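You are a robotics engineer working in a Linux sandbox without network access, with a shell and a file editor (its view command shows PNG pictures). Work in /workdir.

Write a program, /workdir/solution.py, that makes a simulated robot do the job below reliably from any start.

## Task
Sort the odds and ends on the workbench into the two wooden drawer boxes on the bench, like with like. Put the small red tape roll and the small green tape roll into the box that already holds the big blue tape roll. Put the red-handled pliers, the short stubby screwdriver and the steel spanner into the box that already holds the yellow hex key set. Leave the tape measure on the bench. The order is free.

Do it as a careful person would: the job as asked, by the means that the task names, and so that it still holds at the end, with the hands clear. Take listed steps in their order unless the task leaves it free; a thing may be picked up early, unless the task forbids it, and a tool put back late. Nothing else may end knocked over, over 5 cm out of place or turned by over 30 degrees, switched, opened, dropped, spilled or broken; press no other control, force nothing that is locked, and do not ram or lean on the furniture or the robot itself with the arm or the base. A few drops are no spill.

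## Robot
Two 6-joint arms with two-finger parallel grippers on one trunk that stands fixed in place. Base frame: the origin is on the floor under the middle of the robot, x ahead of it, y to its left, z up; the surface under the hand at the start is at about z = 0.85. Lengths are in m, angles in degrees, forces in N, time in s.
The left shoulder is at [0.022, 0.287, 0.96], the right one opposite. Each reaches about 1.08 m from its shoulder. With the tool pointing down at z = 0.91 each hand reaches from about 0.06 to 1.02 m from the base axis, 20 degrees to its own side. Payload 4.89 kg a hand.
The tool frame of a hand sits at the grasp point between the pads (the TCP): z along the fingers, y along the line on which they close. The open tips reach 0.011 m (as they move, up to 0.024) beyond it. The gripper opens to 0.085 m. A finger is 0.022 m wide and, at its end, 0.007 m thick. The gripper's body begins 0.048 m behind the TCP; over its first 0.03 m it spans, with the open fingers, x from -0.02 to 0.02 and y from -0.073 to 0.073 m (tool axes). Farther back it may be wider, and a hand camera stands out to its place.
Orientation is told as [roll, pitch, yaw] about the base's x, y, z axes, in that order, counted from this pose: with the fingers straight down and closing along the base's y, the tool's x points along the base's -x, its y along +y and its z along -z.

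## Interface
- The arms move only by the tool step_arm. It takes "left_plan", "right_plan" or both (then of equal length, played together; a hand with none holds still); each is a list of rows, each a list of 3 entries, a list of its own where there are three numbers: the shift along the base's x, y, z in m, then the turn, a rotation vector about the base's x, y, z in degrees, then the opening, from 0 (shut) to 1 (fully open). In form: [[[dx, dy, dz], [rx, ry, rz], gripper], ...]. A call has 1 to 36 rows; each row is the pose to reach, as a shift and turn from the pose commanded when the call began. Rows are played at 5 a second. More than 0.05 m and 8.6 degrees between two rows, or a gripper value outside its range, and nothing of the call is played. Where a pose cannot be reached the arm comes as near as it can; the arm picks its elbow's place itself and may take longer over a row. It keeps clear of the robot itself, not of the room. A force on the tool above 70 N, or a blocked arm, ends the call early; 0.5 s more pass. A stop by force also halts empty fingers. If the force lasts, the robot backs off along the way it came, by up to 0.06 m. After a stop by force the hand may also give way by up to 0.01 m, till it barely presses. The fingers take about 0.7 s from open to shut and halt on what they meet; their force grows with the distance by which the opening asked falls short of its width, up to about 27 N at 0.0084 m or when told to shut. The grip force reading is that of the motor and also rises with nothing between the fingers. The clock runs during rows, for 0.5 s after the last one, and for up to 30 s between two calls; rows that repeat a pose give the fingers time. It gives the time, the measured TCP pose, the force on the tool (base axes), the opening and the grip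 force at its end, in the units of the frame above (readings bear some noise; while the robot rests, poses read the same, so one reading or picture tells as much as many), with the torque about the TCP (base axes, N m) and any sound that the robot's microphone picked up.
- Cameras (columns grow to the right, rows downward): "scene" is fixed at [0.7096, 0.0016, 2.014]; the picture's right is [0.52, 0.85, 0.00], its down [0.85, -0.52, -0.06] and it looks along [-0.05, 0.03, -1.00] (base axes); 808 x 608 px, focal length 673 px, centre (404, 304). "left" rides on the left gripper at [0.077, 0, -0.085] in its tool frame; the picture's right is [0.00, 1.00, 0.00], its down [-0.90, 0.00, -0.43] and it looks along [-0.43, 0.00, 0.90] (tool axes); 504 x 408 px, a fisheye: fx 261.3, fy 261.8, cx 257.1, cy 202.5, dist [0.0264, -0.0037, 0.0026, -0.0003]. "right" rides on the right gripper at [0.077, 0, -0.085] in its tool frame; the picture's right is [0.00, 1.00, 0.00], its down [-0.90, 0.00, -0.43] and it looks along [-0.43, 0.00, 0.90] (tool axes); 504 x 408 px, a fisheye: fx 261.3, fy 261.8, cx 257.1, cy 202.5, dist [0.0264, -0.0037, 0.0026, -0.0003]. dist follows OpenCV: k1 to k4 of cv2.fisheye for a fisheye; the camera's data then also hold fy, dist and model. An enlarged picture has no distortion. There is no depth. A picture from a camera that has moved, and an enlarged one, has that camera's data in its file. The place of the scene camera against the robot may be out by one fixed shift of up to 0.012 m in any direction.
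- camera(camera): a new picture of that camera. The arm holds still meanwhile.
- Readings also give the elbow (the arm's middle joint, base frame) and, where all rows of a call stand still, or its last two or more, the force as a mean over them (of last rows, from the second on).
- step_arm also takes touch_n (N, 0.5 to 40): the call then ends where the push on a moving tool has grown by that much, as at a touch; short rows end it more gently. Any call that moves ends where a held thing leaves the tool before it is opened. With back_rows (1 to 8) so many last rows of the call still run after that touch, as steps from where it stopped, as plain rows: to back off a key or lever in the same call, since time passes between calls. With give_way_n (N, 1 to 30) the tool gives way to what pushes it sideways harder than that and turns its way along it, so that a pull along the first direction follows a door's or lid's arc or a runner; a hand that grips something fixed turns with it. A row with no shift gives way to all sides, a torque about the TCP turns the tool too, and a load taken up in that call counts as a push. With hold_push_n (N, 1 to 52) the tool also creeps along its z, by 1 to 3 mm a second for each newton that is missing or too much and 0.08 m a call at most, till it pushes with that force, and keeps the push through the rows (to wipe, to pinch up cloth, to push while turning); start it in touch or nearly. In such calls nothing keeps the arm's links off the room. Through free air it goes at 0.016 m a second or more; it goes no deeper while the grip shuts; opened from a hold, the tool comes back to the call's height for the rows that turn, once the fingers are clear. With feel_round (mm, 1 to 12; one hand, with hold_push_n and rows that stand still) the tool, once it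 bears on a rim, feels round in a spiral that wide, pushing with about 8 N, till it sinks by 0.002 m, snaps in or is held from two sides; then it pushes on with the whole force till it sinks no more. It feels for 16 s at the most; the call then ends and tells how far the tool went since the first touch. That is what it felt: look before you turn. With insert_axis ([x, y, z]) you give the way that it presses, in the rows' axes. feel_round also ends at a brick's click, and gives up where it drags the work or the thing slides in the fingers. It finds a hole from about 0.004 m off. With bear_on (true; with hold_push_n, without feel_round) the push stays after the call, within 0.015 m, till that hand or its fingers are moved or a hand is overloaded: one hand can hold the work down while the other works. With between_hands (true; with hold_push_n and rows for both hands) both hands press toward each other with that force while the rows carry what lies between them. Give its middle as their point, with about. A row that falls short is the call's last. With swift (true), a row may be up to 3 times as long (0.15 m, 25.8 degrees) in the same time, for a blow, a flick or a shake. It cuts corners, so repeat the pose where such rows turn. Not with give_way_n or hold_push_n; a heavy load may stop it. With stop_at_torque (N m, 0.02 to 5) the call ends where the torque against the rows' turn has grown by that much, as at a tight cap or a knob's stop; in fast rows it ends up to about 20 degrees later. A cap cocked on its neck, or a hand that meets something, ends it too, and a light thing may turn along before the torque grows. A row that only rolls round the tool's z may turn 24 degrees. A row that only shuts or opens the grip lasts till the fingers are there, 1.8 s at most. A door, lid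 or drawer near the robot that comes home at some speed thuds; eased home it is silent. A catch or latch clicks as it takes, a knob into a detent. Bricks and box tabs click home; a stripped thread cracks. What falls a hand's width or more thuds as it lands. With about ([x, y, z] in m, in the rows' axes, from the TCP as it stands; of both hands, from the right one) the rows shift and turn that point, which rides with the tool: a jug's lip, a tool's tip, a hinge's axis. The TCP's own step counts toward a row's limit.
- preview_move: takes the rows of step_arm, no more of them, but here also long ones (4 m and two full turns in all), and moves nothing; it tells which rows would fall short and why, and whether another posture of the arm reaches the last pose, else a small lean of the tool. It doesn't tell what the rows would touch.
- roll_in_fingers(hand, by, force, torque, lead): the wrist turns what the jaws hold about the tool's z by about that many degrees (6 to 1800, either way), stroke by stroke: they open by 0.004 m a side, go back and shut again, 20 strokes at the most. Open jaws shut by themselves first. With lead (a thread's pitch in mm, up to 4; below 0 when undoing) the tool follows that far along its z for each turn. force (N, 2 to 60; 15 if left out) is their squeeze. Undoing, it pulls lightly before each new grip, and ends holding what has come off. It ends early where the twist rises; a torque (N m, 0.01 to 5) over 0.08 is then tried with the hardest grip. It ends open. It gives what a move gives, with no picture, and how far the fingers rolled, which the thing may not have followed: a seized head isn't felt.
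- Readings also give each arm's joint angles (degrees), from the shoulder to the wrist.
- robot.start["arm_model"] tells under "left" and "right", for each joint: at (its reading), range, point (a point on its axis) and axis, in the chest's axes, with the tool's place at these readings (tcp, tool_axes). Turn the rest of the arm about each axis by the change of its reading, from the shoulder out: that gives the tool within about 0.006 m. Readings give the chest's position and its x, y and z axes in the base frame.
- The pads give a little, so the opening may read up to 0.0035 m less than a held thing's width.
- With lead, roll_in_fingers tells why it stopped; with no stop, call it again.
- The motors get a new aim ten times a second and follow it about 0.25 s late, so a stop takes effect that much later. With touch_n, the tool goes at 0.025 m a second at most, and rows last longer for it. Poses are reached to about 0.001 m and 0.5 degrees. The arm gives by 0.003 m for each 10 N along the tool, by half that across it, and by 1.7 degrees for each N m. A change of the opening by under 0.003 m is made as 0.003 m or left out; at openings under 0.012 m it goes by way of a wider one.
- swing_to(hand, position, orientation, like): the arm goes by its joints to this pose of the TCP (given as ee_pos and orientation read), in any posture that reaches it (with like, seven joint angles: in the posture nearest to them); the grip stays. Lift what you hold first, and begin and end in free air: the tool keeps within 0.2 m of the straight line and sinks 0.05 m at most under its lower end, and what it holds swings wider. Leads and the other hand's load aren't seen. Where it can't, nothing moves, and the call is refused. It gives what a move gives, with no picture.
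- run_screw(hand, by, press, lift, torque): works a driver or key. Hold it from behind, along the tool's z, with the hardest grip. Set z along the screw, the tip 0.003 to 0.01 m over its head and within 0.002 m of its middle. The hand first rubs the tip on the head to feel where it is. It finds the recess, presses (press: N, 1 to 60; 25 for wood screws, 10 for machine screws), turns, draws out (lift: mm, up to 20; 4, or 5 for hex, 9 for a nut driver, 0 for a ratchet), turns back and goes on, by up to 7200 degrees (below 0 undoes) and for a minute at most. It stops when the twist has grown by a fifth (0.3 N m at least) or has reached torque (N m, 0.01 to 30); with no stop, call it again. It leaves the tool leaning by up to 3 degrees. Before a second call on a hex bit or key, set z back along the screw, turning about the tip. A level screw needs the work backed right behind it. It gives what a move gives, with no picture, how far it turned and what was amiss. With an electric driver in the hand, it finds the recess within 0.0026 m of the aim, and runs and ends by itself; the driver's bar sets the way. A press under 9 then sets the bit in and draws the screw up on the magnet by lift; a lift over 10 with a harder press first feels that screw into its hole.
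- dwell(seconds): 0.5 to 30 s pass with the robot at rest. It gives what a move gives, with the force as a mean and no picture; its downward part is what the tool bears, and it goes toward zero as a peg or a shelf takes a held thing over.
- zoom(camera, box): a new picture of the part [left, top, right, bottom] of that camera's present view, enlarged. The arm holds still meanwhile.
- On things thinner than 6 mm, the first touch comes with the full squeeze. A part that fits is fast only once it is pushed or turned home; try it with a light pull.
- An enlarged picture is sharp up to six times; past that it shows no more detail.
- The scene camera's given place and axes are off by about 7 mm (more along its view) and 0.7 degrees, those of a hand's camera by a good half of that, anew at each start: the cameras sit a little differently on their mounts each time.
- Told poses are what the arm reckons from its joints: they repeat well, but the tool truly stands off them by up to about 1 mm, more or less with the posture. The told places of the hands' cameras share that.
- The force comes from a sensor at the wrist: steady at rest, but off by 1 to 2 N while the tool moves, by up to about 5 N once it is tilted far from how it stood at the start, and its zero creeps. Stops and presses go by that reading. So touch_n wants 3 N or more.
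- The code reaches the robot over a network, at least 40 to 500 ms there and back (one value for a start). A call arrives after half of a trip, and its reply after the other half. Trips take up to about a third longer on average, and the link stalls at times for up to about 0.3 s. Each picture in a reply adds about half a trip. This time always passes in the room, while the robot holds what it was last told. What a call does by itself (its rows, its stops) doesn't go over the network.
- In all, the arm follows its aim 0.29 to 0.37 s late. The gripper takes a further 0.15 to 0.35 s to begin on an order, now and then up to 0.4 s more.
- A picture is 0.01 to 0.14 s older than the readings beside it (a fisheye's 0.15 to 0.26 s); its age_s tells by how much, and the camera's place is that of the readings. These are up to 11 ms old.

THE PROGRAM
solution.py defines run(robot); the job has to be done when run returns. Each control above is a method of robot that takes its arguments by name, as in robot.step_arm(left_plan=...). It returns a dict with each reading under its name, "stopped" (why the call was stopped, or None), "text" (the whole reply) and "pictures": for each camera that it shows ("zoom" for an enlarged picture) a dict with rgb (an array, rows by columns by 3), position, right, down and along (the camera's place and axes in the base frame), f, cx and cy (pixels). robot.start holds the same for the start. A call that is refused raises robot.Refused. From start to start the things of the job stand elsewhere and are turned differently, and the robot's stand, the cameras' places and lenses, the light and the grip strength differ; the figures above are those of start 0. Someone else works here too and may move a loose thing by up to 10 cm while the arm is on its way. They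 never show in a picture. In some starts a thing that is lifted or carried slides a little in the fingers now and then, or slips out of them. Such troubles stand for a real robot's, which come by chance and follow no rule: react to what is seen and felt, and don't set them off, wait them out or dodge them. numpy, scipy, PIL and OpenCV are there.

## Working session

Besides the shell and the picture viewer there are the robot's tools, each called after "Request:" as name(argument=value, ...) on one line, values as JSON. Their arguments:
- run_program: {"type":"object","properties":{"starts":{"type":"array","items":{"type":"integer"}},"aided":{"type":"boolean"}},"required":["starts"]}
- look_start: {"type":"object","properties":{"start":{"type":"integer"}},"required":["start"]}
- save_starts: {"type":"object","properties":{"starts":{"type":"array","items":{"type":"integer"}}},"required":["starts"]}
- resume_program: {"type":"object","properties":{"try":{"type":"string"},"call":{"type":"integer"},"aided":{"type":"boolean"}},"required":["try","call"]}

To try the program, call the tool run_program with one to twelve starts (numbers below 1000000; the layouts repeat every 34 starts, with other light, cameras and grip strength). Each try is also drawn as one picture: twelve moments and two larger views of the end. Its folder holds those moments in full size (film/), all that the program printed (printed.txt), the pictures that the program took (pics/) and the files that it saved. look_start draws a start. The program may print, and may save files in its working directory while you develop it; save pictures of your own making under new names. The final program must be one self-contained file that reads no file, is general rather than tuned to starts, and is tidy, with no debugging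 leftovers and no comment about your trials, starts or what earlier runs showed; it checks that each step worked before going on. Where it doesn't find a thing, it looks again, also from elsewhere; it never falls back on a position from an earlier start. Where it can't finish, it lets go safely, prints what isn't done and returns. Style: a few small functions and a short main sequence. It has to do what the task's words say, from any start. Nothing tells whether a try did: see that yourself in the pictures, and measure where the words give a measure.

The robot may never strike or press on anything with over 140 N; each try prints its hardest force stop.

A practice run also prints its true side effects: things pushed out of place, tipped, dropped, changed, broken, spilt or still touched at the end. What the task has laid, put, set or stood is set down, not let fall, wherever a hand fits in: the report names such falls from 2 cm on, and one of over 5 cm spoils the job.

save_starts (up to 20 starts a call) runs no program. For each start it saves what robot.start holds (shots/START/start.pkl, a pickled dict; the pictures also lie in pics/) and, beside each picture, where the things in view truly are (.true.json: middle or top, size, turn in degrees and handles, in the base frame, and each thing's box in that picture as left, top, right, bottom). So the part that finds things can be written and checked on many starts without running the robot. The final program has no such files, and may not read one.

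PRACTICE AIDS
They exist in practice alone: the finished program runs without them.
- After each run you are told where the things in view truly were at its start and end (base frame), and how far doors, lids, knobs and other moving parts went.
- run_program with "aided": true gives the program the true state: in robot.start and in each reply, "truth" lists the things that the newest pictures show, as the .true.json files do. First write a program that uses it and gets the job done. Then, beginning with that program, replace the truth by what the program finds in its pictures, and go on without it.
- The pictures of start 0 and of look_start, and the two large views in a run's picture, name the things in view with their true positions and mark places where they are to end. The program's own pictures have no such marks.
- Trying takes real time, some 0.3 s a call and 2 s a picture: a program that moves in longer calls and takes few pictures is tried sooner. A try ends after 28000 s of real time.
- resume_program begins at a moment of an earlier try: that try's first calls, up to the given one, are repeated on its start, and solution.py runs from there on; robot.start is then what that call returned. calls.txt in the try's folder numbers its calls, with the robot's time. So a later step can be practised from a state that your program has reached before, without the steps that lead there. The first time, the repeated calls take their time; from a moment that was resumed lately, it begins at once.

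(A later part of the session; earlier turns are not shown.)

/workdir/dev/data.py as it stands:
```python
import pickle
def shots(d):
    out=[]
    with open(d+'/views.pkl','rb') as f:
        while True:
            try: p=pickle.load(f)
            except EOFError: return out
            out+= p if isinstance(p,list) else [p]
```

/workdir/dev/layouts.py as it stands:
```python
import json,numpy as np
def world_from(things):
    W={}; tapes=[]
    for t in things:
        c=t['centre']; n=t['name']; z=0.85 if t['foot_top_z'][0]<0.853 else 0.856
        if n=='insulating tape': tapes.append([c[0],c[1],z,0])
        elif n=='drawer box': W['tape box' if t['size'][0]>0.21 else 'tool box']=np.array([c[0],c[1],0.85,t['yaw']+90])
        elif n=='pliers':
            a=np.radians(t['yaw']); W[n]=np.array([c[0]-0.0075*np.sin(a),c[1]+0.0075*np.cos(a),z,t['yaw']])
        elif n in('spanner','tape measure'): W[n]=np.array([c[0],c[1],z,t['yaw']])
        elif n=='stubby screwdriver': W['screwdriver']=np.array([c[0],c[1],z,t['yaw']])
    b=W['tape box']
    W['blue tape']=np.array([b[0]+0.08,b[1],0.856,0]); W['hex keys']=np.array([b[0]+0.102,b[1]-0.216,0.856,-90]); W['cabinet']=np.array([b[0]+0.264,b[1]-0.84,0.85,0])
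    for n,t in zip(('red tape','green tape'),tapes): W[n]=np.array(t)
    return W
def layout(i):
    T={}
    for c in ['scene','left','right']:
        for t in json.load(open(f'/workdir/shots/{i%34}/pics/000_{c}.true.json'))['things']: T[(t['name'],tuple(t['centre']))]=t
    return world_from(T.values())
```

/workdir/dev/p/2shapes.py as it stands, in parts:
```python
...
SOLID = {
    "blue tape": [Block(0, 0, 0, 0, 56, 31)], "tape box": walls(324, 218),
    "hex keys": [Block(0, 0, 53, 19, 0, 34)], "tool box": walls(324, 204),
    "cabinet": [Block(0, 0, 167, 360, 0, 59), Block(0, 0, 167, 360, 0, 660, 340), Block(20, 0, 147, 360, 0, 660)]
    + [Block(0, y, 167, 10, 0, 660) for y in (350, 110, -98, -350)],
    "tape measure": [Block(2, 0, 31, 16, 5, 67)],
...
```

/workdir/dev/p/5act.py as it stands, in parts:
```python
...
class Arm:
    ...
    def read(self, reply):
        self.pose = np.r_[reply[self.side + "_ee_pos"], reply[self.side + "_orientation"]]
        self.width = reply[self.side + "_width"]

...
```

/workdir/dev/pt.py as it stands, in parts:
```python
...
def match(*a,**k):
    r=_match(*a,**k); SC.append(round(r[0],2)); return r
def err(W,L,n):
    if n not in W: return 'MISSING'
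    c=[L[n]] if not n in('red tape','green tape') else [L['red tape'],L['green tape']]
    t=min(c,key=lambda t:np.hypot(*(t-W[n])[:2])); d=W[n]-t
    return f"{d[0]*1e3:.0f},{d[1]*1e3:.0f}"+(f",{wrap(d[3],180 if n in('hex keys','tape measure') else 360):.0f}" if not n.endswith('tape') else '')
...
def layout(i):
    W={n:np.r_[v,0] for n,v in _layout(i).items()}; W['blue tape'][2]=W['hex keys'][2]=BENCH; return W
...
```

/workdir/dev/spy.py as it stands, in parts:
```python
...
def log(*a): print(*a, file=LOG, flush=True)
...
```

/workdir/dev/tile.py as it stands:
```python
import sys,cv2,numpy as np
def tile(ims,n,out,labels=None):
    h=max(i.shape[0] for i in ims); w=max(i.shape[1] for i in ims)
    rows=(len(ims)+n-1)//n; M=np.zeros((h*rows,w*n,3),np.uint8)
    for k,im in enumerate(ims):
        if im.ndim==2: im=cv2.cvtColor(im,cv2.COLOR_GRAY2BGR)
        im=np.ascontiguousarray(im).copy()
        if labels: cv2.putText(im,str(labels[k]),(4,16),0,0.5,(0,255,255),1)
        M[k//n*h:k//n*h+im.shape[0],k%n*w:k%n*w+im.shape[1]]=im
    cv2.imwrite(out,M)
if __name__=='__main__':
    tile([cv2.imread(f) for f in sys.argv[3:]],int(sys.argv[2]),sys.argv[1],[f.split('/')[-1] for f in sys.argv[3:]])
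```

```bash
cd /workdir/runs; for d in 012_start*; do echo "$d: $(grep nodrop $d/log.txt | cut -c8-90 | tr '\n' ';')"; done; echo; grep -h TRUE 012_start*/log.txt | sort -u | awk '{for(i=1;i<=NF;i++) if($i=="tilt" && $(i+1)>4) print}' | cut -c9-120 | sort -u -k1,5 ; tail -12 012_start46/log.txt | cut -c1-170
```

```text
012_start34: red tape the fingers did not close on it;
012_start36: spanner the fingers did not get down beside it;
012_start37: screwdriver the fingers did not get down beside it;green tape the fingers did not get down beside it;
012_start38: red tape the fingers did not get down beside it;
012_start39: spanner the fingers did not get down beside it;screwdriver the fingers did not get down beside it;
012_start41: green tape the fingers did not get down beside it;red tape the fingers did not get down beside it;
012_start42: screwdriver stopped in row 6 (left hand): the held thing left the tool; the command;red tape the fingers did not get down beside it;
012_start43: green tape the fingers did not get down beside it;red tape the fingers did not get down beside it;
012_start46: spanner the fingers did not close on it;green tape the rows must be a list of 1 to 36 entries;red tape the left hand fell short of its goal;
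012_start47: spanner stopped in row 10 (right hand): the held thing left the tool; the commanded;
012_start52: screwdriver the fingers did not get down beside it;
012_start53: pliers stopped in row 9 (right hand): the held thing left the tool; the commanded p;

insulating tape [0.573, 0.011, 0.859] -9.0 tilt 180 [0.85, 0.869] [0.062, 0.062, 0.019]
insulating tape [0.611, 0.051, 0.88] -88.0 tilt 90 [0.842, 0.918] [0.062, 0.062, 0.019]
insulating tape [0.621, 0.292, 0.865] -94.0 tilt 180 [0.856, 0.875] [0.062, 0.062, 0.019]
insulating tape [0.718, 0.184, 0.887] 176.0 tilt 90 [0.844, 0.931] [0.062, 0.062, 0.019]
insulating tape [0.767, -0.034, 0.887] -177.0 tilt 90 [0.846, 0.928] [0.062, 0.062, 0.019]
pliers [0.593, -0.102, 0.859] 136.0 tilt 5 [0.845, 0.873] [0.173, 0.04, 0.016]
pliers [0.601, -0.15, 0.866] 48.0 tilt 7 [0.848, 0.884] [0.173, 0.04, 0.016]
pliers [0.61, -0.185, 0.858] 109.0 tilt 179 [0.848, 0.867] [0.173, 0.04, 0.016]
pliers [0.637, -0.031, 0.871] -41.0 tilt 33 [0.85, 0.892] [0.173, 0.04, 0.016]
pliers [0.682, -0.246, 0.867] 9.0 tilt 8 [0.848, 0.886] [0.173, 0.04, 0.016]
pliers [0.706, -0.187, 0.858] 151.0 tilt 178 [0.847, 0.87] [0.173, 0.04, 0.016]
pliers [0.723, -0.156, 0.858] -62.0 tilt 179 [0.848, 0.867] [0.173, 0.04, 0.016]
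spanner [0.707, -0.171, 0.854] -74.0 tilt 179 [0.848, 0.859] [0.174, 0.03, 0.009]
spanner [0.716, -0.182, 0.864] -61.0 tilt 8 [0.848, 0.88] [0.174, 0.03, 0.009]
spanner [0.732, -0.287, 0.854] -84.0 tilt 179 [0.848, 0.859] [0.174, 0.03, 0.009]
stubby screwdriver [0.543, 0.012, 0.86] -121.0 tilt 154 [0.827, 0.892] [0.095, 0.036, 0.033]
stubby screwdriver [0.566, 0.134, 0.864] 138.0 tilt 78 [0.838, 0.891] [0.095, 0.036, 0.033]
stubby screwdriver [0.621, 0.088, 0.897] 171.0 tilt 97 [0.847, 0.946] [0.095, 0.036, 0.033]
stubby screwdriver [0.655, -0.029, 0.87] -154.0 tilt 78 [0.844, 0.897] [0.095, 0.036, 0.033]
stubby screwdriver [0.706, -0.05, 0.877] 20.0 tilt 101 [0.854, 0.9] [0.095, 0.036, 0.033]
stubby screwdriver [0.759, -0.164, 0.864] -99.0 tilt 100 [0.837, 0.891] [0.095, 0.036, 0.033]
   plan ('left', array([   0.9301,   -0.0519,    0.8683,    0.3038,   34.    , -180.    ]), True) cpu 9.0
  #70 t=219.2 l n=23 at [0.7474, 0.059, 0.9957] [-9.7, 18.6, -109.2] w 0.0847 F [-0.8, 1.3, -1.3] 
  #71 t=224.1 l n=19 at [0.8444, -0.0512, 0.9946] [-0.1, 33.7, 179.9] w 0.0847 F [1.9, 0.3, -2.2] 
  #72 t=226.1 l n=3 at [0.8444, -0.0511, 0.9948] [0.0, 33.7, 179.9] w 0.0762 F [1.7, 0.3, -2.4] 
  #73 t=228.4 l n=3 at [0.8444, -0.0511, 0.9948] [0.0, 33.7, 179.9] w 0.0847 F [1.7, 0.5, -2.2] 
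nodrop green tape the rows must be a list of 1 to 36 entries
===== red tape
   plan ('left', array([ 0.543 ,  0.157 ,  0.8644, -0.    ,  0.    ,  1.2352]), True) cpu 7.8
  #74 t=239.5 l n=23 at [0.5772, 0.1082, 0.9944] [0.1, 31.0, 166.1] w 0.0847 F [2.8, 0.2, -2.1] 
  #75 t=241.2 l n=3 at [0.5773, 0.1082, 0.9944] [0.2, 31.0, 166.2] w 0.0847 F [2.8, 0.1, -2.1] 
nodrop red tape the left hand fell short of its goal
  #76 t=242.7 l n=23 at [0.5768, 0.1074, 0.9954] [0.2, 31.0, 166.2] w 0.0847 F [2.7, -0.1, -1.8] 
```

```bash
cd /workdir/runs && for d in 012_start*; do grep -B9 "did not get down" $d/log.txt | grep "lower to\|nodrop" | cut -c1-110 | paste - - | sed "s/^/${d#012_start} /; s/the fingers.*//; s/  */ /g"; done; cd ../dev; cat > t6.py <<'E'
exec(open('/workdir/dev/pt.py').read())
import re
for d in sys.argv[1:]:
    s=int(d.split('start')[1]); L=layout(s); W={}
    for l in open(f'/workdir/runs/{d}/log.txt'):
        if l.startswith('====='): break
        m=re.match(r'   found (.*?) \[(.*?)\] (\[.*\])',l)
        if m: W[m[1]]=np.array(m[2].split(),float)
    print(s,' | '.join(f'{n[:3]} {err(W,L,n)}' for n in SOLID if n!='cabinet'))
E
python t6.py $(cd ../runs; ls -d 012_*)
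```

```text
36 lower to [ 0.6436 -0.1508 0.8735 0.0001 0. -10.3103] early 0.0221	nodrop spanner 
37 lower to [ 0.6012 -0.2204 0.871 -0.0034 0. 47.6471] early 0.0159	nodrop screwdriver 
37 lower to [ 0.6475 -0.1012 0.8667 0.0013 -15. 39.6211] early 0.0186	nodrop green tape 
38 lower to [ 0.7399 -0.2241 0.8667 -0.0011 15. 92.1826] early 0.0215	nodrop red tape 
39 lower to [ 0.7909 -0.2533 0.8735 0.0004 0. 89. ] early 0.009	nodrop spanner 
39 lower to [ 0.7188 -0.2462 0.8728 0.0001 -12. -43.8529] early 0.013	nodrop screwdriver 
41 lower to [ 0.7768 -0.1823 0.8677 0.0004 25. 78.3485] early 0.0149	nodrop green tape 
41 lower to [ 0.6487 -0.0559 0.8667 -0.0004 15. -28.6364] early 0.0057	nodrop red tape 
42 lower to [ 0.621 -0.036 0.8644 -0.0017 0. 37.2631] early 0.0346	nodrop red tape 
43 lower to [ 0.8188 -0.1071 0.8677 -0.0022 25. -147.2621] early 0.0174	nodrop green tape 
43 lower to [ 0.6445 -0.0899 0.8667 0.0062 15. -75.9667] early 0.0178	nodrop red tape 
52 lower to [ 0.7947 -0.2956 0.871 -0.001 0. -0.7941] early 0.0259	nodrop screwdriver 
34 blu 0,-1 | tap 1,0,1 | hex -1,0,0 | too 1,-1,-0 | tap -1,-1,2 | red -1,0 | gre -1,-1 | pli -2,-0,0 | spa 1,-1,-0 | scr 2,1,2
36 blu -1,0 | tap -1,0,0 | hex -2,0,0 | too -1,0,-0 | tap -1,1,0 | red -1,1 | gre -1,1 | pli -1,2,-0 | spa 0,1,-0 | scr -1,1,1
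37 blu -1,0 | tap 0,0,0 | hex -1,0,0 | too 0,0,0 | tap 0,0,0 | red -1,0 | gre -1,1 | pli -1,-1,0 | spa -1,-1,-1 | scr 1,2,3
38 blu 0,0 | tap 1,1,0 | hex 0,0,0 | too 1,0,0 | tap 1,0,2 | red 0,0 | gre 1,1 | pli 0,-1,-1 | spa 2,-2,-1 | scr -1,0,-2
39 blu 0,1 | tap 1,1,0 | hex -1,1,0 | too 1,1,0 | tap 1,1,2 | red 0,1 | gre 1,1 | pli 1,2,0 | spa 2,1,1 | scr 0,2,0
41 blu 0,0 | tap 0,1,0 | hex -1,1,0 | too 0,0,-0 | tap -1,0,0 | red -1,1 | gre -1,1 | pli -0,1,-0 | spa 0,0,0 | scr -1,2,3
42 blu 0,0 | tap 1,0,1 | hex -1,0,0 | too 1,0,0 | tap 0,0,2 | red 1,0 | gre 1,0 | pli 1,0,1 | spa 2,-1,-1 | scr 2,1,4
43 blu -1,-1 | tap 0,-1,0 | hex -2,-1,0 | too 0,-1,-0 | tap -1,0,2 | red -1,0 | gre -2,0 | pli -1,-2,0 | spa 1,0,1 | scr 1,2,4
46 blu -1,0 | tap 0,1,0 | hex -2,1,0 | too 0,1,-0 | tap 0,1,0 | red -2,2 | gre -2,0 | pli 0,2,0 | spa 0,0,0 | scr -1,-1,-0
47 blu -1,0 | tap 0,0,0 | hex -2,0,0 | too 0,0,0 | tap -1,0,0 | red -1,0 | gre -2,0 | pli -1,1,0 | spa -1,-1,-1 | scr -2,-1,0
52 blu 1,-1 | tap 1,-1,0 | hex -1,-1,0 | too 0,-1,-0 | tap 0,-1,-0 | red 0,0 | gre 0,-1 | pli 0,-2,-0 | spa 0,-2,-1 | scr 13,-18,-69
53 blu 1,-1 | tap 1,-1,0 | hex 1,-1,0 | too 1,-1,-0 | tap 0,-1,-0 | red 1,0 | gre 1,0 | pli 0,0,1 | spa 1,-1,-0 | scr 1,0,-2
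```

```bash
cd /workdir/dev; ls; cat build.sh; wc -l p/*.py; cat p/1head.py p/2shapes.py
```

```text
a.png
aided.py
arm.py
b.png
build.sh
data.py
drop.py
ev.py
exp1.py
explore.py
final.py
geo.py
handview.py
layouts.py
looks.py
m1.png
m2.png
m3.png
mont.py
motion.py
o1.txt
o2.txt
p
pt.py
scores.py
sight.py
simplan.py
simplan2.py
spy.py
stat.py
stat1.pkl
stat2.pkl
sub.py
t.py
t2.py
t3.py
t4.py
t5.py
t6.py
tile.py
vis.py
#!/bin/sh
cd /workdir/dev && cat p/[1-5]*.py > final.py && cat final.py spy.py > ../solution.py && python -c "import final"
   75 p/1head.py
   80 p/2shapes.py
  192 p/3see.py
  188 p/4plan.py
  180 p/5act.py
  715 total
"""Sorts the tape rolls and the hand tools on the workbench into the two drawer boxes.

The hand cameras survey the bench, and drawn outlines of the things are matched against all their views at once.
Each grasp and each placing is searched in a block model of the scene and ends on touch; a new survey checks it.

Lengths are in m (in the tables of shapes in mm) and angles in degrees. A pose is x, y, z, roll, pitch, yaw.
The world maps the name of each thing that was found to its x, y, base height, yaw and gape (that of open pliers).
"""
import itertools
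from collections import namedtuple

import cv2
import numpy as np
from scipy.optimize import least_squares
from scipy.spatial.transform import Rotation

BENCH, FLOOR, CARRY = 0.85, 0.856, 0.995  # heights of the bench, of the boxes' floors and of a travelling hand
BENCH_MIDDLE, BENCH_HALF = (0.73, -0.11), (0.35, 0.61)  # the part of the bench that the survey shows
OPEN, PLAY = 0.085, 0.014  # the widest opening, and by how much the fingers open wider than a thing
BLOCKED = 100  # the cost from which on a motion is ruled out
SURE = 0.55  # the score of a match from which on no other look of the thing is tried
MAX_TRIES = 8
SHOULDER = {"left": (0.06, 0.42, 0.96), "right": (0.06, -0.42, 0.96)}
PARK = {"left": (0.40, 0.36, 1.25, 0, 0, 0), "right": (0.40, -0.52, 1.2, 0, 0, 0)}
SURVEY = {
    "right": [(.46, -.58, 1.1, 0, -12, 0), (.58, -.43, 1.1, 0, 6, 0), (.46, -.28, 1.1, 0, -12, 0),
              (.58, -.13, 1.1, 0, 6, 0), (.68, -.07, 1.1, 0, -16, 0), (.60, -.22, 1.1, 0, -28, 0),
              (.68, -.24, 1.1, 0, 0, -65), (.68, -.37, 1.1, 0, -16, 0), (.68, -.44, 1.1, 0, 0, 65),
              (.60, -.50, 1.1, 0, -28, 0)],
    "left": [(.52, .27, 1.17, 0, 0, 0), (.66, .27, 1.2, 0, -10, 0), (.66, .14, 1.2, 0, -10, 0),
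             (.66, 0, 1.2, 0, -10, 0), (.62, -.12, 1.1, 0, -30, 0), (.64, -.03, 1.1, 0, 0, -65),
             (.46, 0, 1.1, 0, -12, 0), (.58, .13, 1.1, 0, 6, 0)]}
# The first look and the second: the shift of the survey's poses, and how much of a look's least score is asked for.
SURVEY_ROUNDS = [((0, 0, 0, 0, 0, 0), 1), ((-.05, -.06, 0, 0, 6, 20), 0.6)]
CONTENT = {"tape box": "blue tape", "tool box": "hex keys"}

# box: where the thing belongs; slots: where in it the hand had best stand; along: where on its axis it may be taken;
# width: its width there; raised: how far the fingertips close above the ground; roll, pitches: how the hand may lean
# as it takes the thing; lean: by how much the hand's roll and pitch may change till it sets the thing down
Job = namedtuple("Job", "box slots along width raised roll pitches lean")
JOBS = {
    "red tape": Job("tape box", [(-.052, -.047)], (0, 0), .062, .002, 8, (0, 15, 25, 34), (12, 14)),
    "green tape": Job("tape box", [(-.052, .033)], (0, 0), .062, .002, 8, (0, 15, 25, 34), (12, 14)),
    "screwdriver": Job("tool box", [(-.105, -.064), (.035, -.064)], (-.034, -.016), .035, .005, 25, (0, 12, 25, 34), (32, 12)),
    "spanner": Job("tool box", [(-.035, .066)], (-.055, .045), .013, -.0008, 3, (0, 8, 16, 24), (22, 5)),
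    "pliers": Job("tool box", [(-.035, .002)], (-.045, .005), .052, .0005, 5, (0, 12, 22, 32), (12, 5))}


class Setback(Exception):
    """A step did not work as planned."""


def turn(pose):
    return Rotation.from_euler("xyz", np.asarray(pose, float)[..., 3:], degrees=True)


def spin(xy, yaw):
    c, s = np.cos(np.radians(yaw)), np.sin(np.radians(yaw))
    xy = np.asarray(xy)
    return np.stack([c * xy[..., 0] - s * xy[..., 1], s * xy[..., 0] + c * xy[..., 1]], -1)


def wrap(angle, period=360):
    return (angle + period / 2) % period - period / 2


def is_in(world, box, place):
    return box in world and (abs(spin(place[:2] - world[box][:2], -world[box][3])) < (0.15, 0.09)).all()


def outer_box(world):
    """The x and y of the box that stands farthest to the left."""
    return max((world[box][:2] for box in CONTENT), key=lambda place: place[1])


# ---- What the things are like


def walls(length, width):
    return [block for side in (1, -1) for block in (Block(side * (length - 9) / 2, 0, 4.5, width / 2, 0, 80),
                                                    Block(0, side * (width - 15) / 2, length / 2, 7.5, 0, 80))]


def circle(x, y, radius):
    return spin([radius, 0], np.arange(0, 361, 15)) + (x, y)


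def mirrored(*lines):
    return [np.array(line) * (1, side) for line in lines for side in (1, -1)]


def roll_look(height, colour, outer, inner):
    return Look(0.45, height, 0, [[circle(0, 0, outer), circle(0, 0, inner)]], colour, [circle(0, 0, (outer + inner) / 2)])


def box_look(length, width):
    rims = (length / 2, width / 2), (length / 2 - 8.5, width / 2 - 14.5)
    sides = mirrored(*[[(-x, y), (x, y)] for x, y in rims])
    ends = [[(x * end, -y), (x * end, y)] for x, y in rims for end in (1, -1)]
    return Look(0.27, 80, 15, [sides, ends])


def pliers_look(spread):
    """The wider the pliers gape, the nearer to their joint lies the origin, by which they are taken."""
    outside = [(-85, 23), (-80, 27), (-45, 27.5), (-20, 25.5), (0, 23), (10, 22.5), (16, 18), (34, 11)]
    inside = [(-85, 23), (-85, 17), (-80, 14), (-45, 14.5), (-20, 12.5), (0, 9), (10, 6.5), (16, 9), (33, 3)]
    jaw, handle = [(45, -12), (70, -12), (87, -5.5)], [(-80, 20.5), (-50, 21), (-20, 19.5), (0, 16.5), (8, 15)]
    *edges, fill = [spin(np.subtract(line, (42, 0)), -spread / 2) + (42 - 0.45 * spread, 0) for line in (outside, inside, jaw, handle)]
    return Look(0.35, 10, 180, [[edge * (1, side) for edge in edges] for side in (1, -1)], (175, 65, 65), mirrored(fill), spread)


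# An upright block: its middle, half its length and width, the radius that rounds it off, its top and its bottom.
Block = namedtuple("Block", "x y length width rounding top bottom", defaults=[-500])
SOLID = {
    "blue tape": [Block(0, 0, 0, 0, 56, 31)], "tape box": walls(324, 218),
    "hex keys": [Block(0, 0, 53, 19, 0, 34)], "tool box": walls(324, 204),
    "cabinet": [Block(0, 0, 167, 360, 0, 59), Block(0, 0, 167, 360, 0, 660, 340), Block(20, 0, 147, 360, 0, 660)]
    + [Block(0, y, 167, 10, 0, 660) for y in (350, 110, -98, -350)],
    "tape measure": [Block(2, 0, 31, 16, 5, 67)],
    "red tape": [Block(0, 0, 0, 0, 31, 19)], "green tape": [Block(0, 0, 0, 0, 31, 19)],
    "pliers": [Block(-33, 0, 46, 20, 7, 16), Block(54, 0, 27, 6, 6, 13)],
    "spanner": [Block(-10, 0, 56, 3, 4, 6), Block(-77, 0, 0, 0, 10, 9), Block(73, 0, 0, 0, 15, 8)],
    "screwdriver": [Block(-23, 0, 11, 0, 17, 33), Block(25, 0, 19, 0, 3, 33)]}

# A thing as seen from above: the least score that counts as a find, the height of its outline, how far it may be
# turned, the parts of the outline (each of them has to show), its colour and lines that run within that colour.
Look = namedtuple("Look", "least height turns parts colour fill gape", defaults=[None, [], 0])
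LOOKS = {
    "blue tape": [roll_look(31, (54, 88, 162), 56, 41)], "tape box": [box_look(324, 218)],
    "hex keys": [Look(0.45, 34, 90, [mirrored([(-52, 13), (52, 13), (52, 18), (-52, 18), (-52, 13)])],
                      (205, 180, 85), mirrored([(-50, 15.5), (50, 15.5)]))],
    "tool box": [box_look(324, 204)],
    "tape measure": [Look(0.45, 60, 180, [mirrored([(-20, 16), (20, 16)]), [circle(22.5, 0, 8.5)]],
                          (68, 68, 68), mirrored([(-22, 9), (10, 9), (10, 3), (-22, 3)]))],
    "red tape": [roll_look(19, (180, 60, 60), 31, 19.5)], "green tape": [roll_look(19, (62, 126, 70), 31, 19.5)],
    "pliers": [pliers_look(spread) for spread in range(0, 46, 9)],
    "spanner": [Look(0.27, 4, 180, [mirrored([(-66, 5.5), (0, 6.2), (40, 7.5), (60, 10)]),
                                    [circle(-76.5, 0, 10.3), circle(-76.5, 0, 6.8), circle(74.5, 0, 6.5)[6:19],
                                     circle(73.5, 0, 14.5)[2:10], circle(73.5, 0, 14.5)[15:23]]])],
    "screwdriver": [Look(0.3, 16, 180, [mirrored([(-50, 0), (-49, 10), (-42, 17), (-22, 17), (-6, 12.5), (1, 13), (4, 10), (4, 3)]),
                                        mirrored([(6, 2.7), (44, 2.7), (47, 0)])],
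                         (54, 54, 54), mirrored([(-44, 4), (-40, 11), (-22, 11), (-2, 7)], [(-40, 3), (-2, 2)]))]}
LOOSE = ["tape measure", "red tape", "green tape", "pliers", "spanner", "screwdriver"]  # the plainest to see come first
SHELF_EDGE = Look(0.2, 39, 6, [[[(0, -200), (0, 200)]]], (205, 160, 105), [[(8, -200), (8, 200)]])
CABINET_FRONT = Look(0.25, 0, 0, [[[(y + side, 65), (y + side, 150)] for y in (350, 110, -98) for side in (10, -10)]
                                  + [[(-300, 39), (340, 39), (340, 0), (360, 0), (360, 65)]]])


def blocks(world, skip=None):
    """Rows of x, y, yaw, half length, half width, rounding, top, bottom and whether it must never be touched."""
    return np.reshape([(*spin(part[:2], yaw) + (x, y), yaw, *part[2:5], *part[5:] + z, name not in JOBS)
                       for name, (x, y, z, yaw, _) in world.items() if name != skip
                       for part in np.array(SOLID[name]) / 1000], (-1, 9))
```

```bash
cd /workdir/dev; cat p/3see.py
```

```text
# ---- Seeing


class View:
    """An undistorted picture of a hand's camera; the camera's mounting error is kept by the arm."""

    def __init__(self, arm, picture):
        self.arm, self.position = arm, np.array(picture["position"])
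        self.axes = np.array([picture["right"], picture["down"], picture["along"]]).T
        f, cx, cy = picture["f"], picture["cx"] - 0.5, picture["cy"] - 0.5
        self.lens = np.array([[f, 0, cx], [0, f, cy], [0, 0, 1]])
        down, right = (np.indices(picture["rgb"].shape[:2]) - [[[cy]], [[cx]]]) / f
        beside_fingers = (down < 0.14) | (abs(right) < 0.27) & (down < 0.7)
        self.image = np.dstack([cv2.GaussianBlur(picture["rgb"], (0, 0), 0.7), 255 * beside_fingers.astype("u1")])

    def projection(self):
        axes = self.axes @ Rotation.from_rotvec(self.arm.mount[3:]).as_matrix()
        return self.lens @ axes.T @ np.c_[np.eye(3), -self.position - self.axes @ self.arm.mount[:3]]

    def flatten(self, plane, origin, size, step, screens=()):
        """The picture laid onto a grid on a plane, and where neither fingers nor screens hide that plane."""
        image, camera = self.image.copy(), self.projection()
        for corners in screens:
            at = np.c_[corners, np.ones(8)] @ camera.T
            cv2.fillConvexPoly(image, cv2.convexHull((at[:, :2] / at[:, 2:].clip(0.02)).astype("i4")), 0)
        grid = camera @ plane @ [[step, 0, origin[0]], [0, step, origin[1]], [0, 0, 1]]
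        flat = cv2.warpPerspective(image, grid, tuple(size), flags=cv2.INTER_LINEAR | cv2.WARP_INVERSE_MAP)
        ahead = grid[2, 0] * np.arange(size[0]) + grid[2, 1] * np.arange(size[1])[:, None] + grid[2, 2] > 0
        return flat[..., :3], cv2.erode(((flat[..., 3] == 255) & ahead).astype("u1"), None)


def level(z):
    """The level plane at that height, as a matrix from its x, y, 1 to x, y, z, 1."""
    return np.array([[1, 0, 0], [0, 1, 0], [0, 0, z], [0, 0, 1]])


def shared_marks(views):
    """For each two views that overlap, the pixels at which they show the same marks on the bench."""
    origin, size, plane = np.subtract(BENCH_MIDDLE, BENCH_HALF), (2000 * np.array(BENCH_HALF)).astype(int), level(BENCH)
    flats = [(view, cv2.cvtColor(rgb, cv2.COLOR_RGB2GRAY), seen)
             for view in views for rgb, seen in [view.flatten(plane, origin, size, 0.001)]]
    for (a, first, in_first), (b, second, in_second) in itertools.combinations(flats, 2):
        shared = cv2.erode(in_first & in_second, np.ones((21, 21)))
        marks = cv2.goodFeaturesToTrack(first, 40, 0.05, 15, mask=shared) if shared.sum() > 5000 else None
        if marks is not None:
            moved, found, _ = cv2.calcOpticalFlowPyrLK(first, second, marks, None, winSize=(17, 17), maxLevel=2)
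            if found.any():
                yield [(view, cv2.perspectiveTransform(at[found[:, 0] > 0] * 0.001 + origin, view.projection() @ plane))
                       for view, at in ((a, marks), (b, moved))]


def calibrate(arms, views):
    """Finds the cameras' mounting errors: those with which all views agree on the bench's pattern."""
    pairs = list(shared_marks(views))

    def misfit(mounts):
        for arm, mount in zip(arms.values(), mounts.reshape(2, 6)):
            arm.mount = mount
        back = {view: np.linalg.inv((view.projection() @ level(BENCH))) for view in views}
        apart = [cv2.perspectiveTransform(p, back[a]) - cv2.perspectiveTransform(q, back[b]) for (a, p), (b, q) in pairs]
        return np.concatenate([100 * mounts] + [1000 * gap.ravel() for gap in apart])
    mounts = np.zeros(12)
    for scale in (3, 0.5):
        mounts = least_squares(misfit, mounts, loss="cauchy", f_scale=scale, x_scale=0.005).x
    misfit(mounts)


def slopes(views, plane, grid, screens):
    """For each view: the part of the grid that it covers, where it sees, its log colours and their gradients."""
    for view in views:
        rgb, seen = view.flatten(plane, *grid, screens)
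        left, top, width, height = cv2.boundingRect(seen)
        if width:
            part = np.s_[top:top + height, left:left + width]
            logs, seen = np.log(rgb[part] + np.float32(15)), seen[part][..., None]
            yield part, seen, logs, cv2.Sobel(logs, -1, 1, 0) * seen, cv2.Sobel(logs, -1, 0, 1) * seen


def relief(views, grid, screens):
    """A map of where the views disagree about the bench: 0 for mere paint, 1 for a thing that lies on it."""
    total = np.zeros((*grid[1][::-1], 4), "f4")
    for part, seen, _, dx, dy in slopes(views, level(BENCH), grid, screens):
        dx, dy = dx.mean(2), dy.mean(2)
        total[part] += np.dstack([dx, dy, dx ** 2 + dy ** 2, seen])
    dx, dy, power, count = total.transpose(2, 0, 1)
    scatter, power = (power - (dx ** 2 + dy ** 2) / count.clip(1)) / (count - 1).clip(1), power / count.clip(1)
    share = cv2.GaussianBlur(scatter, (0, 0), 2) / (cv2.GaussianBlur(power, (0, 0), 2) + 0.05)
    return ((share - 0.05) / 0.25).clip(0, 1)[..., None]


def evidence(views, colour, plane, grid, screens):
    """Maps of the plane, averaged over the views: edges (by their doubled angle) and likeness to the colour."""
    total = np.zeros((*grid[1][::-1], 4), "f4")
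    hue_and_light = np.array([[3, -3, 0], [0, 3, -3], [0.5, 0.5, 0.5]])
    for part, seen, logs, dx, dy in slopes(views, plane, grid, screens):
        xx, yy, xy = (cv2.transform(product, np.ones((1, 3))) for product in (dx * dx, dy * dy, dx * dy))
        off = cv2.transform(logs - np.log(np.add(colour or 0, 15), dtype="f4"), hue_and_light)
        tint = np.exp(-cv2.transform(off * off, np.ones((1, 3)))) * seen[..., 0]
        total[part] += np.dstack([(xx - yy) / (xx + yy + 0.5), 2 * xy / (xx + yy + 0.5), tint, seen])
    return total[..., :3] / total[..., 3:].clip(1)


def trace(lines):
    """Points (as complex numbers, in m) a millimetre apart along the lines, and the lines' directions there."""
    ends = [(complex(*a), complex(*b)) for line in lines for a, b in zip(line, line[1:])]
    steps = [(a + (b - a) * share, (b - a) / abs(b - a)) for a, b in ends for share in np.arange(0, 1, 1 / abs(b - a))]
    points, directions = np.array(steps, complex).reshape(-1, 2).T
    return points / 1000, directions


def mean_along(maps, cells, weights, half):
    """For each shift of the cells over the maps, the weighted mean of the maps at these cells."""
    kernel = np.zeros((2 * half[1] + 1, 2 * half[0] + 1, weights.shape[1]), "f4")
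    at = cells.imag.round().astype(int) + half[1], cells.real.round().astype(int) + half[0]
    np.add.at(kernel, at, weights / len(cells))
    return cv2.matchTemplate(maps, kernel, cv2.TM_CCORR).clip(0)


def match(views, look, plane, guess, reach, step, screens=(), raised=False):
    """The best score of the look on the plane within reach of the guess, and the x, y and yaw that give it."""
    parts, (fill, _) = [trace(lines) for lines in look.parts], trace(look.fill)
    points = np.concatenate([fill] + [outline for outline, _ in parts]) / step
    yaws = guess[2] + np.linspace(-reach[2], reach[2], 2 * int(np.ceil(reach[2] * abs(points).max() / 90)) + 1)
    spins = np.exp(1j * np.radians(yaws))
    swept = np.outer(spins, points)
    half = np.array([abs(swept.real).max(), abs(swept.imag).max()], int) + 2
    room = np.ceil(np.divide(reach[:2], step)).astype(int)
    grid = guess[:2] - (room + half) * step, 4 * (room + half) + 1, step / 2
    maps = cv2.pyrDown(evidence(views, look.colour, plane, grid, screens) * (relief(views, grid, screens) if raised else 1))
    found = []
    for yaw, spun in zip(yaws, spins):
        scores = [mean_along(maps[..., :2], outline * spun / step, (-(heading * spun) ** 2)[:, None].view(float), half)
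                  for outline, heading in parts]
        if look.colour:
            scores.append(mean_along(maps[..., 2], fill * spun / step, np.ones((len(fill), 1)), half))
        _, score, _, cell = cv2.minMaxLoc(np.prod(scores, 0))
        found.append((score ** (1 / len(scores)), (*(guess[:2] + (cell - room) * step), wrap(yaw))))
    return max(found)


def screens_of(world):
    """The corners of all blocks that stand on the bench, grown a little."""
    signs = np.array(list(itertools.product((-1, 1), repeat=3)))
    return [np.c_[spin(signs[:, :2] * (np.array([length, width]) + 0.8 * rounding + 0.003), yaw) + (x, y),
                  np.where(signs[:, 2] > 0, min(top, 1.1), BENCH)]
            for x, y, yaw, length, width, rounding, top, bottom, _ in blocks(world) if bottom < BENCH]


def find(views, world, name, middle, half, strictness=1):
    """Enters the thing into the world if the views show it, apart from the things that are in there already."""
    screens, finds = screens_of(world), []
    for look in LOOKS[name]:
        plane = level(BENCH + look.height / 1000)
        finds.append(match(views, look, plane, (*middle, 0), (*half, look.turns), 0.003, screens, raised=name in LOOSE))
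        if finds[-1][0] > SURE:
            break
    (score, rough), look = max(zip(finds, LOOKS[name]), key=lambda pair: pair[0])
    if score >= strictness * look.least:
        z = FLOOR if name in LOOSE and any(is_in(world, box, rough) for box in CONTENT) else BENCH
        plane = level(z + look.height / 1000)
        _, (x, y, yaw) = match(views, look, plane, rough, (0.008, 0.008, min(look.turns, 6)), 0.001, screens)
        world[name] = np.array([x, y, z, yaw, look.gape / 1000])


def find_cabinet(views, world):
    """Finds the front edge of the cabinet's lowest shelf, then the uprights along it."""
    edge_score, (x, y, yaw) = match(views, SHELF_EDGE, level(BENCH + SHELF_EDGE.height / 1000), (0.9, -0.45, 0), (0.15, 0, SHELF_EDGE.turns), 0.001)
    front = np.array([[*spin([0, 1], yaw), 0, 0], [0, 0, 1, 0], [x, y, BENCH, 1]]).T
    front_score, (along, _, _) = match(views, CABINET_FRONT, front, (0, 0, 0), (0.3, 0.002, 0), 0.002)
    if edge_score >= SHELF_EDGE.least and front_score >= CABINET_FRONT.least:
        world["cabinet"] = np.r_[spin([0.167, along], yaw) + (x, y), BENCH, yaw, 0]


def find_fixtures(views):
    """The cabinet, and each box by what it already holds; nothing unless all of them are found."""
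    world = {}
    for box, content in CONTENT.items():
        find(views, world, content, BENCH_MIDDLE, BENCH_HALF)
        if content in world:
            find(views, world, box, world[content][:2], (0.12, 0.06))
    find_cabinet(views, world)
    return world if set(world) == set(SOLID) - set(LOOSE) else {}


def find_loose(views, world, strictness):
    """Looks for the loose things anew, all over the bench from its front edge on."""
    for name in LOOSE:
        world.pop(name, None)
    for name in LOOSE:
        find(views, world, name, outer_box(world) + (0.04, -0.45), (0.345, 0.55), strictness)
```

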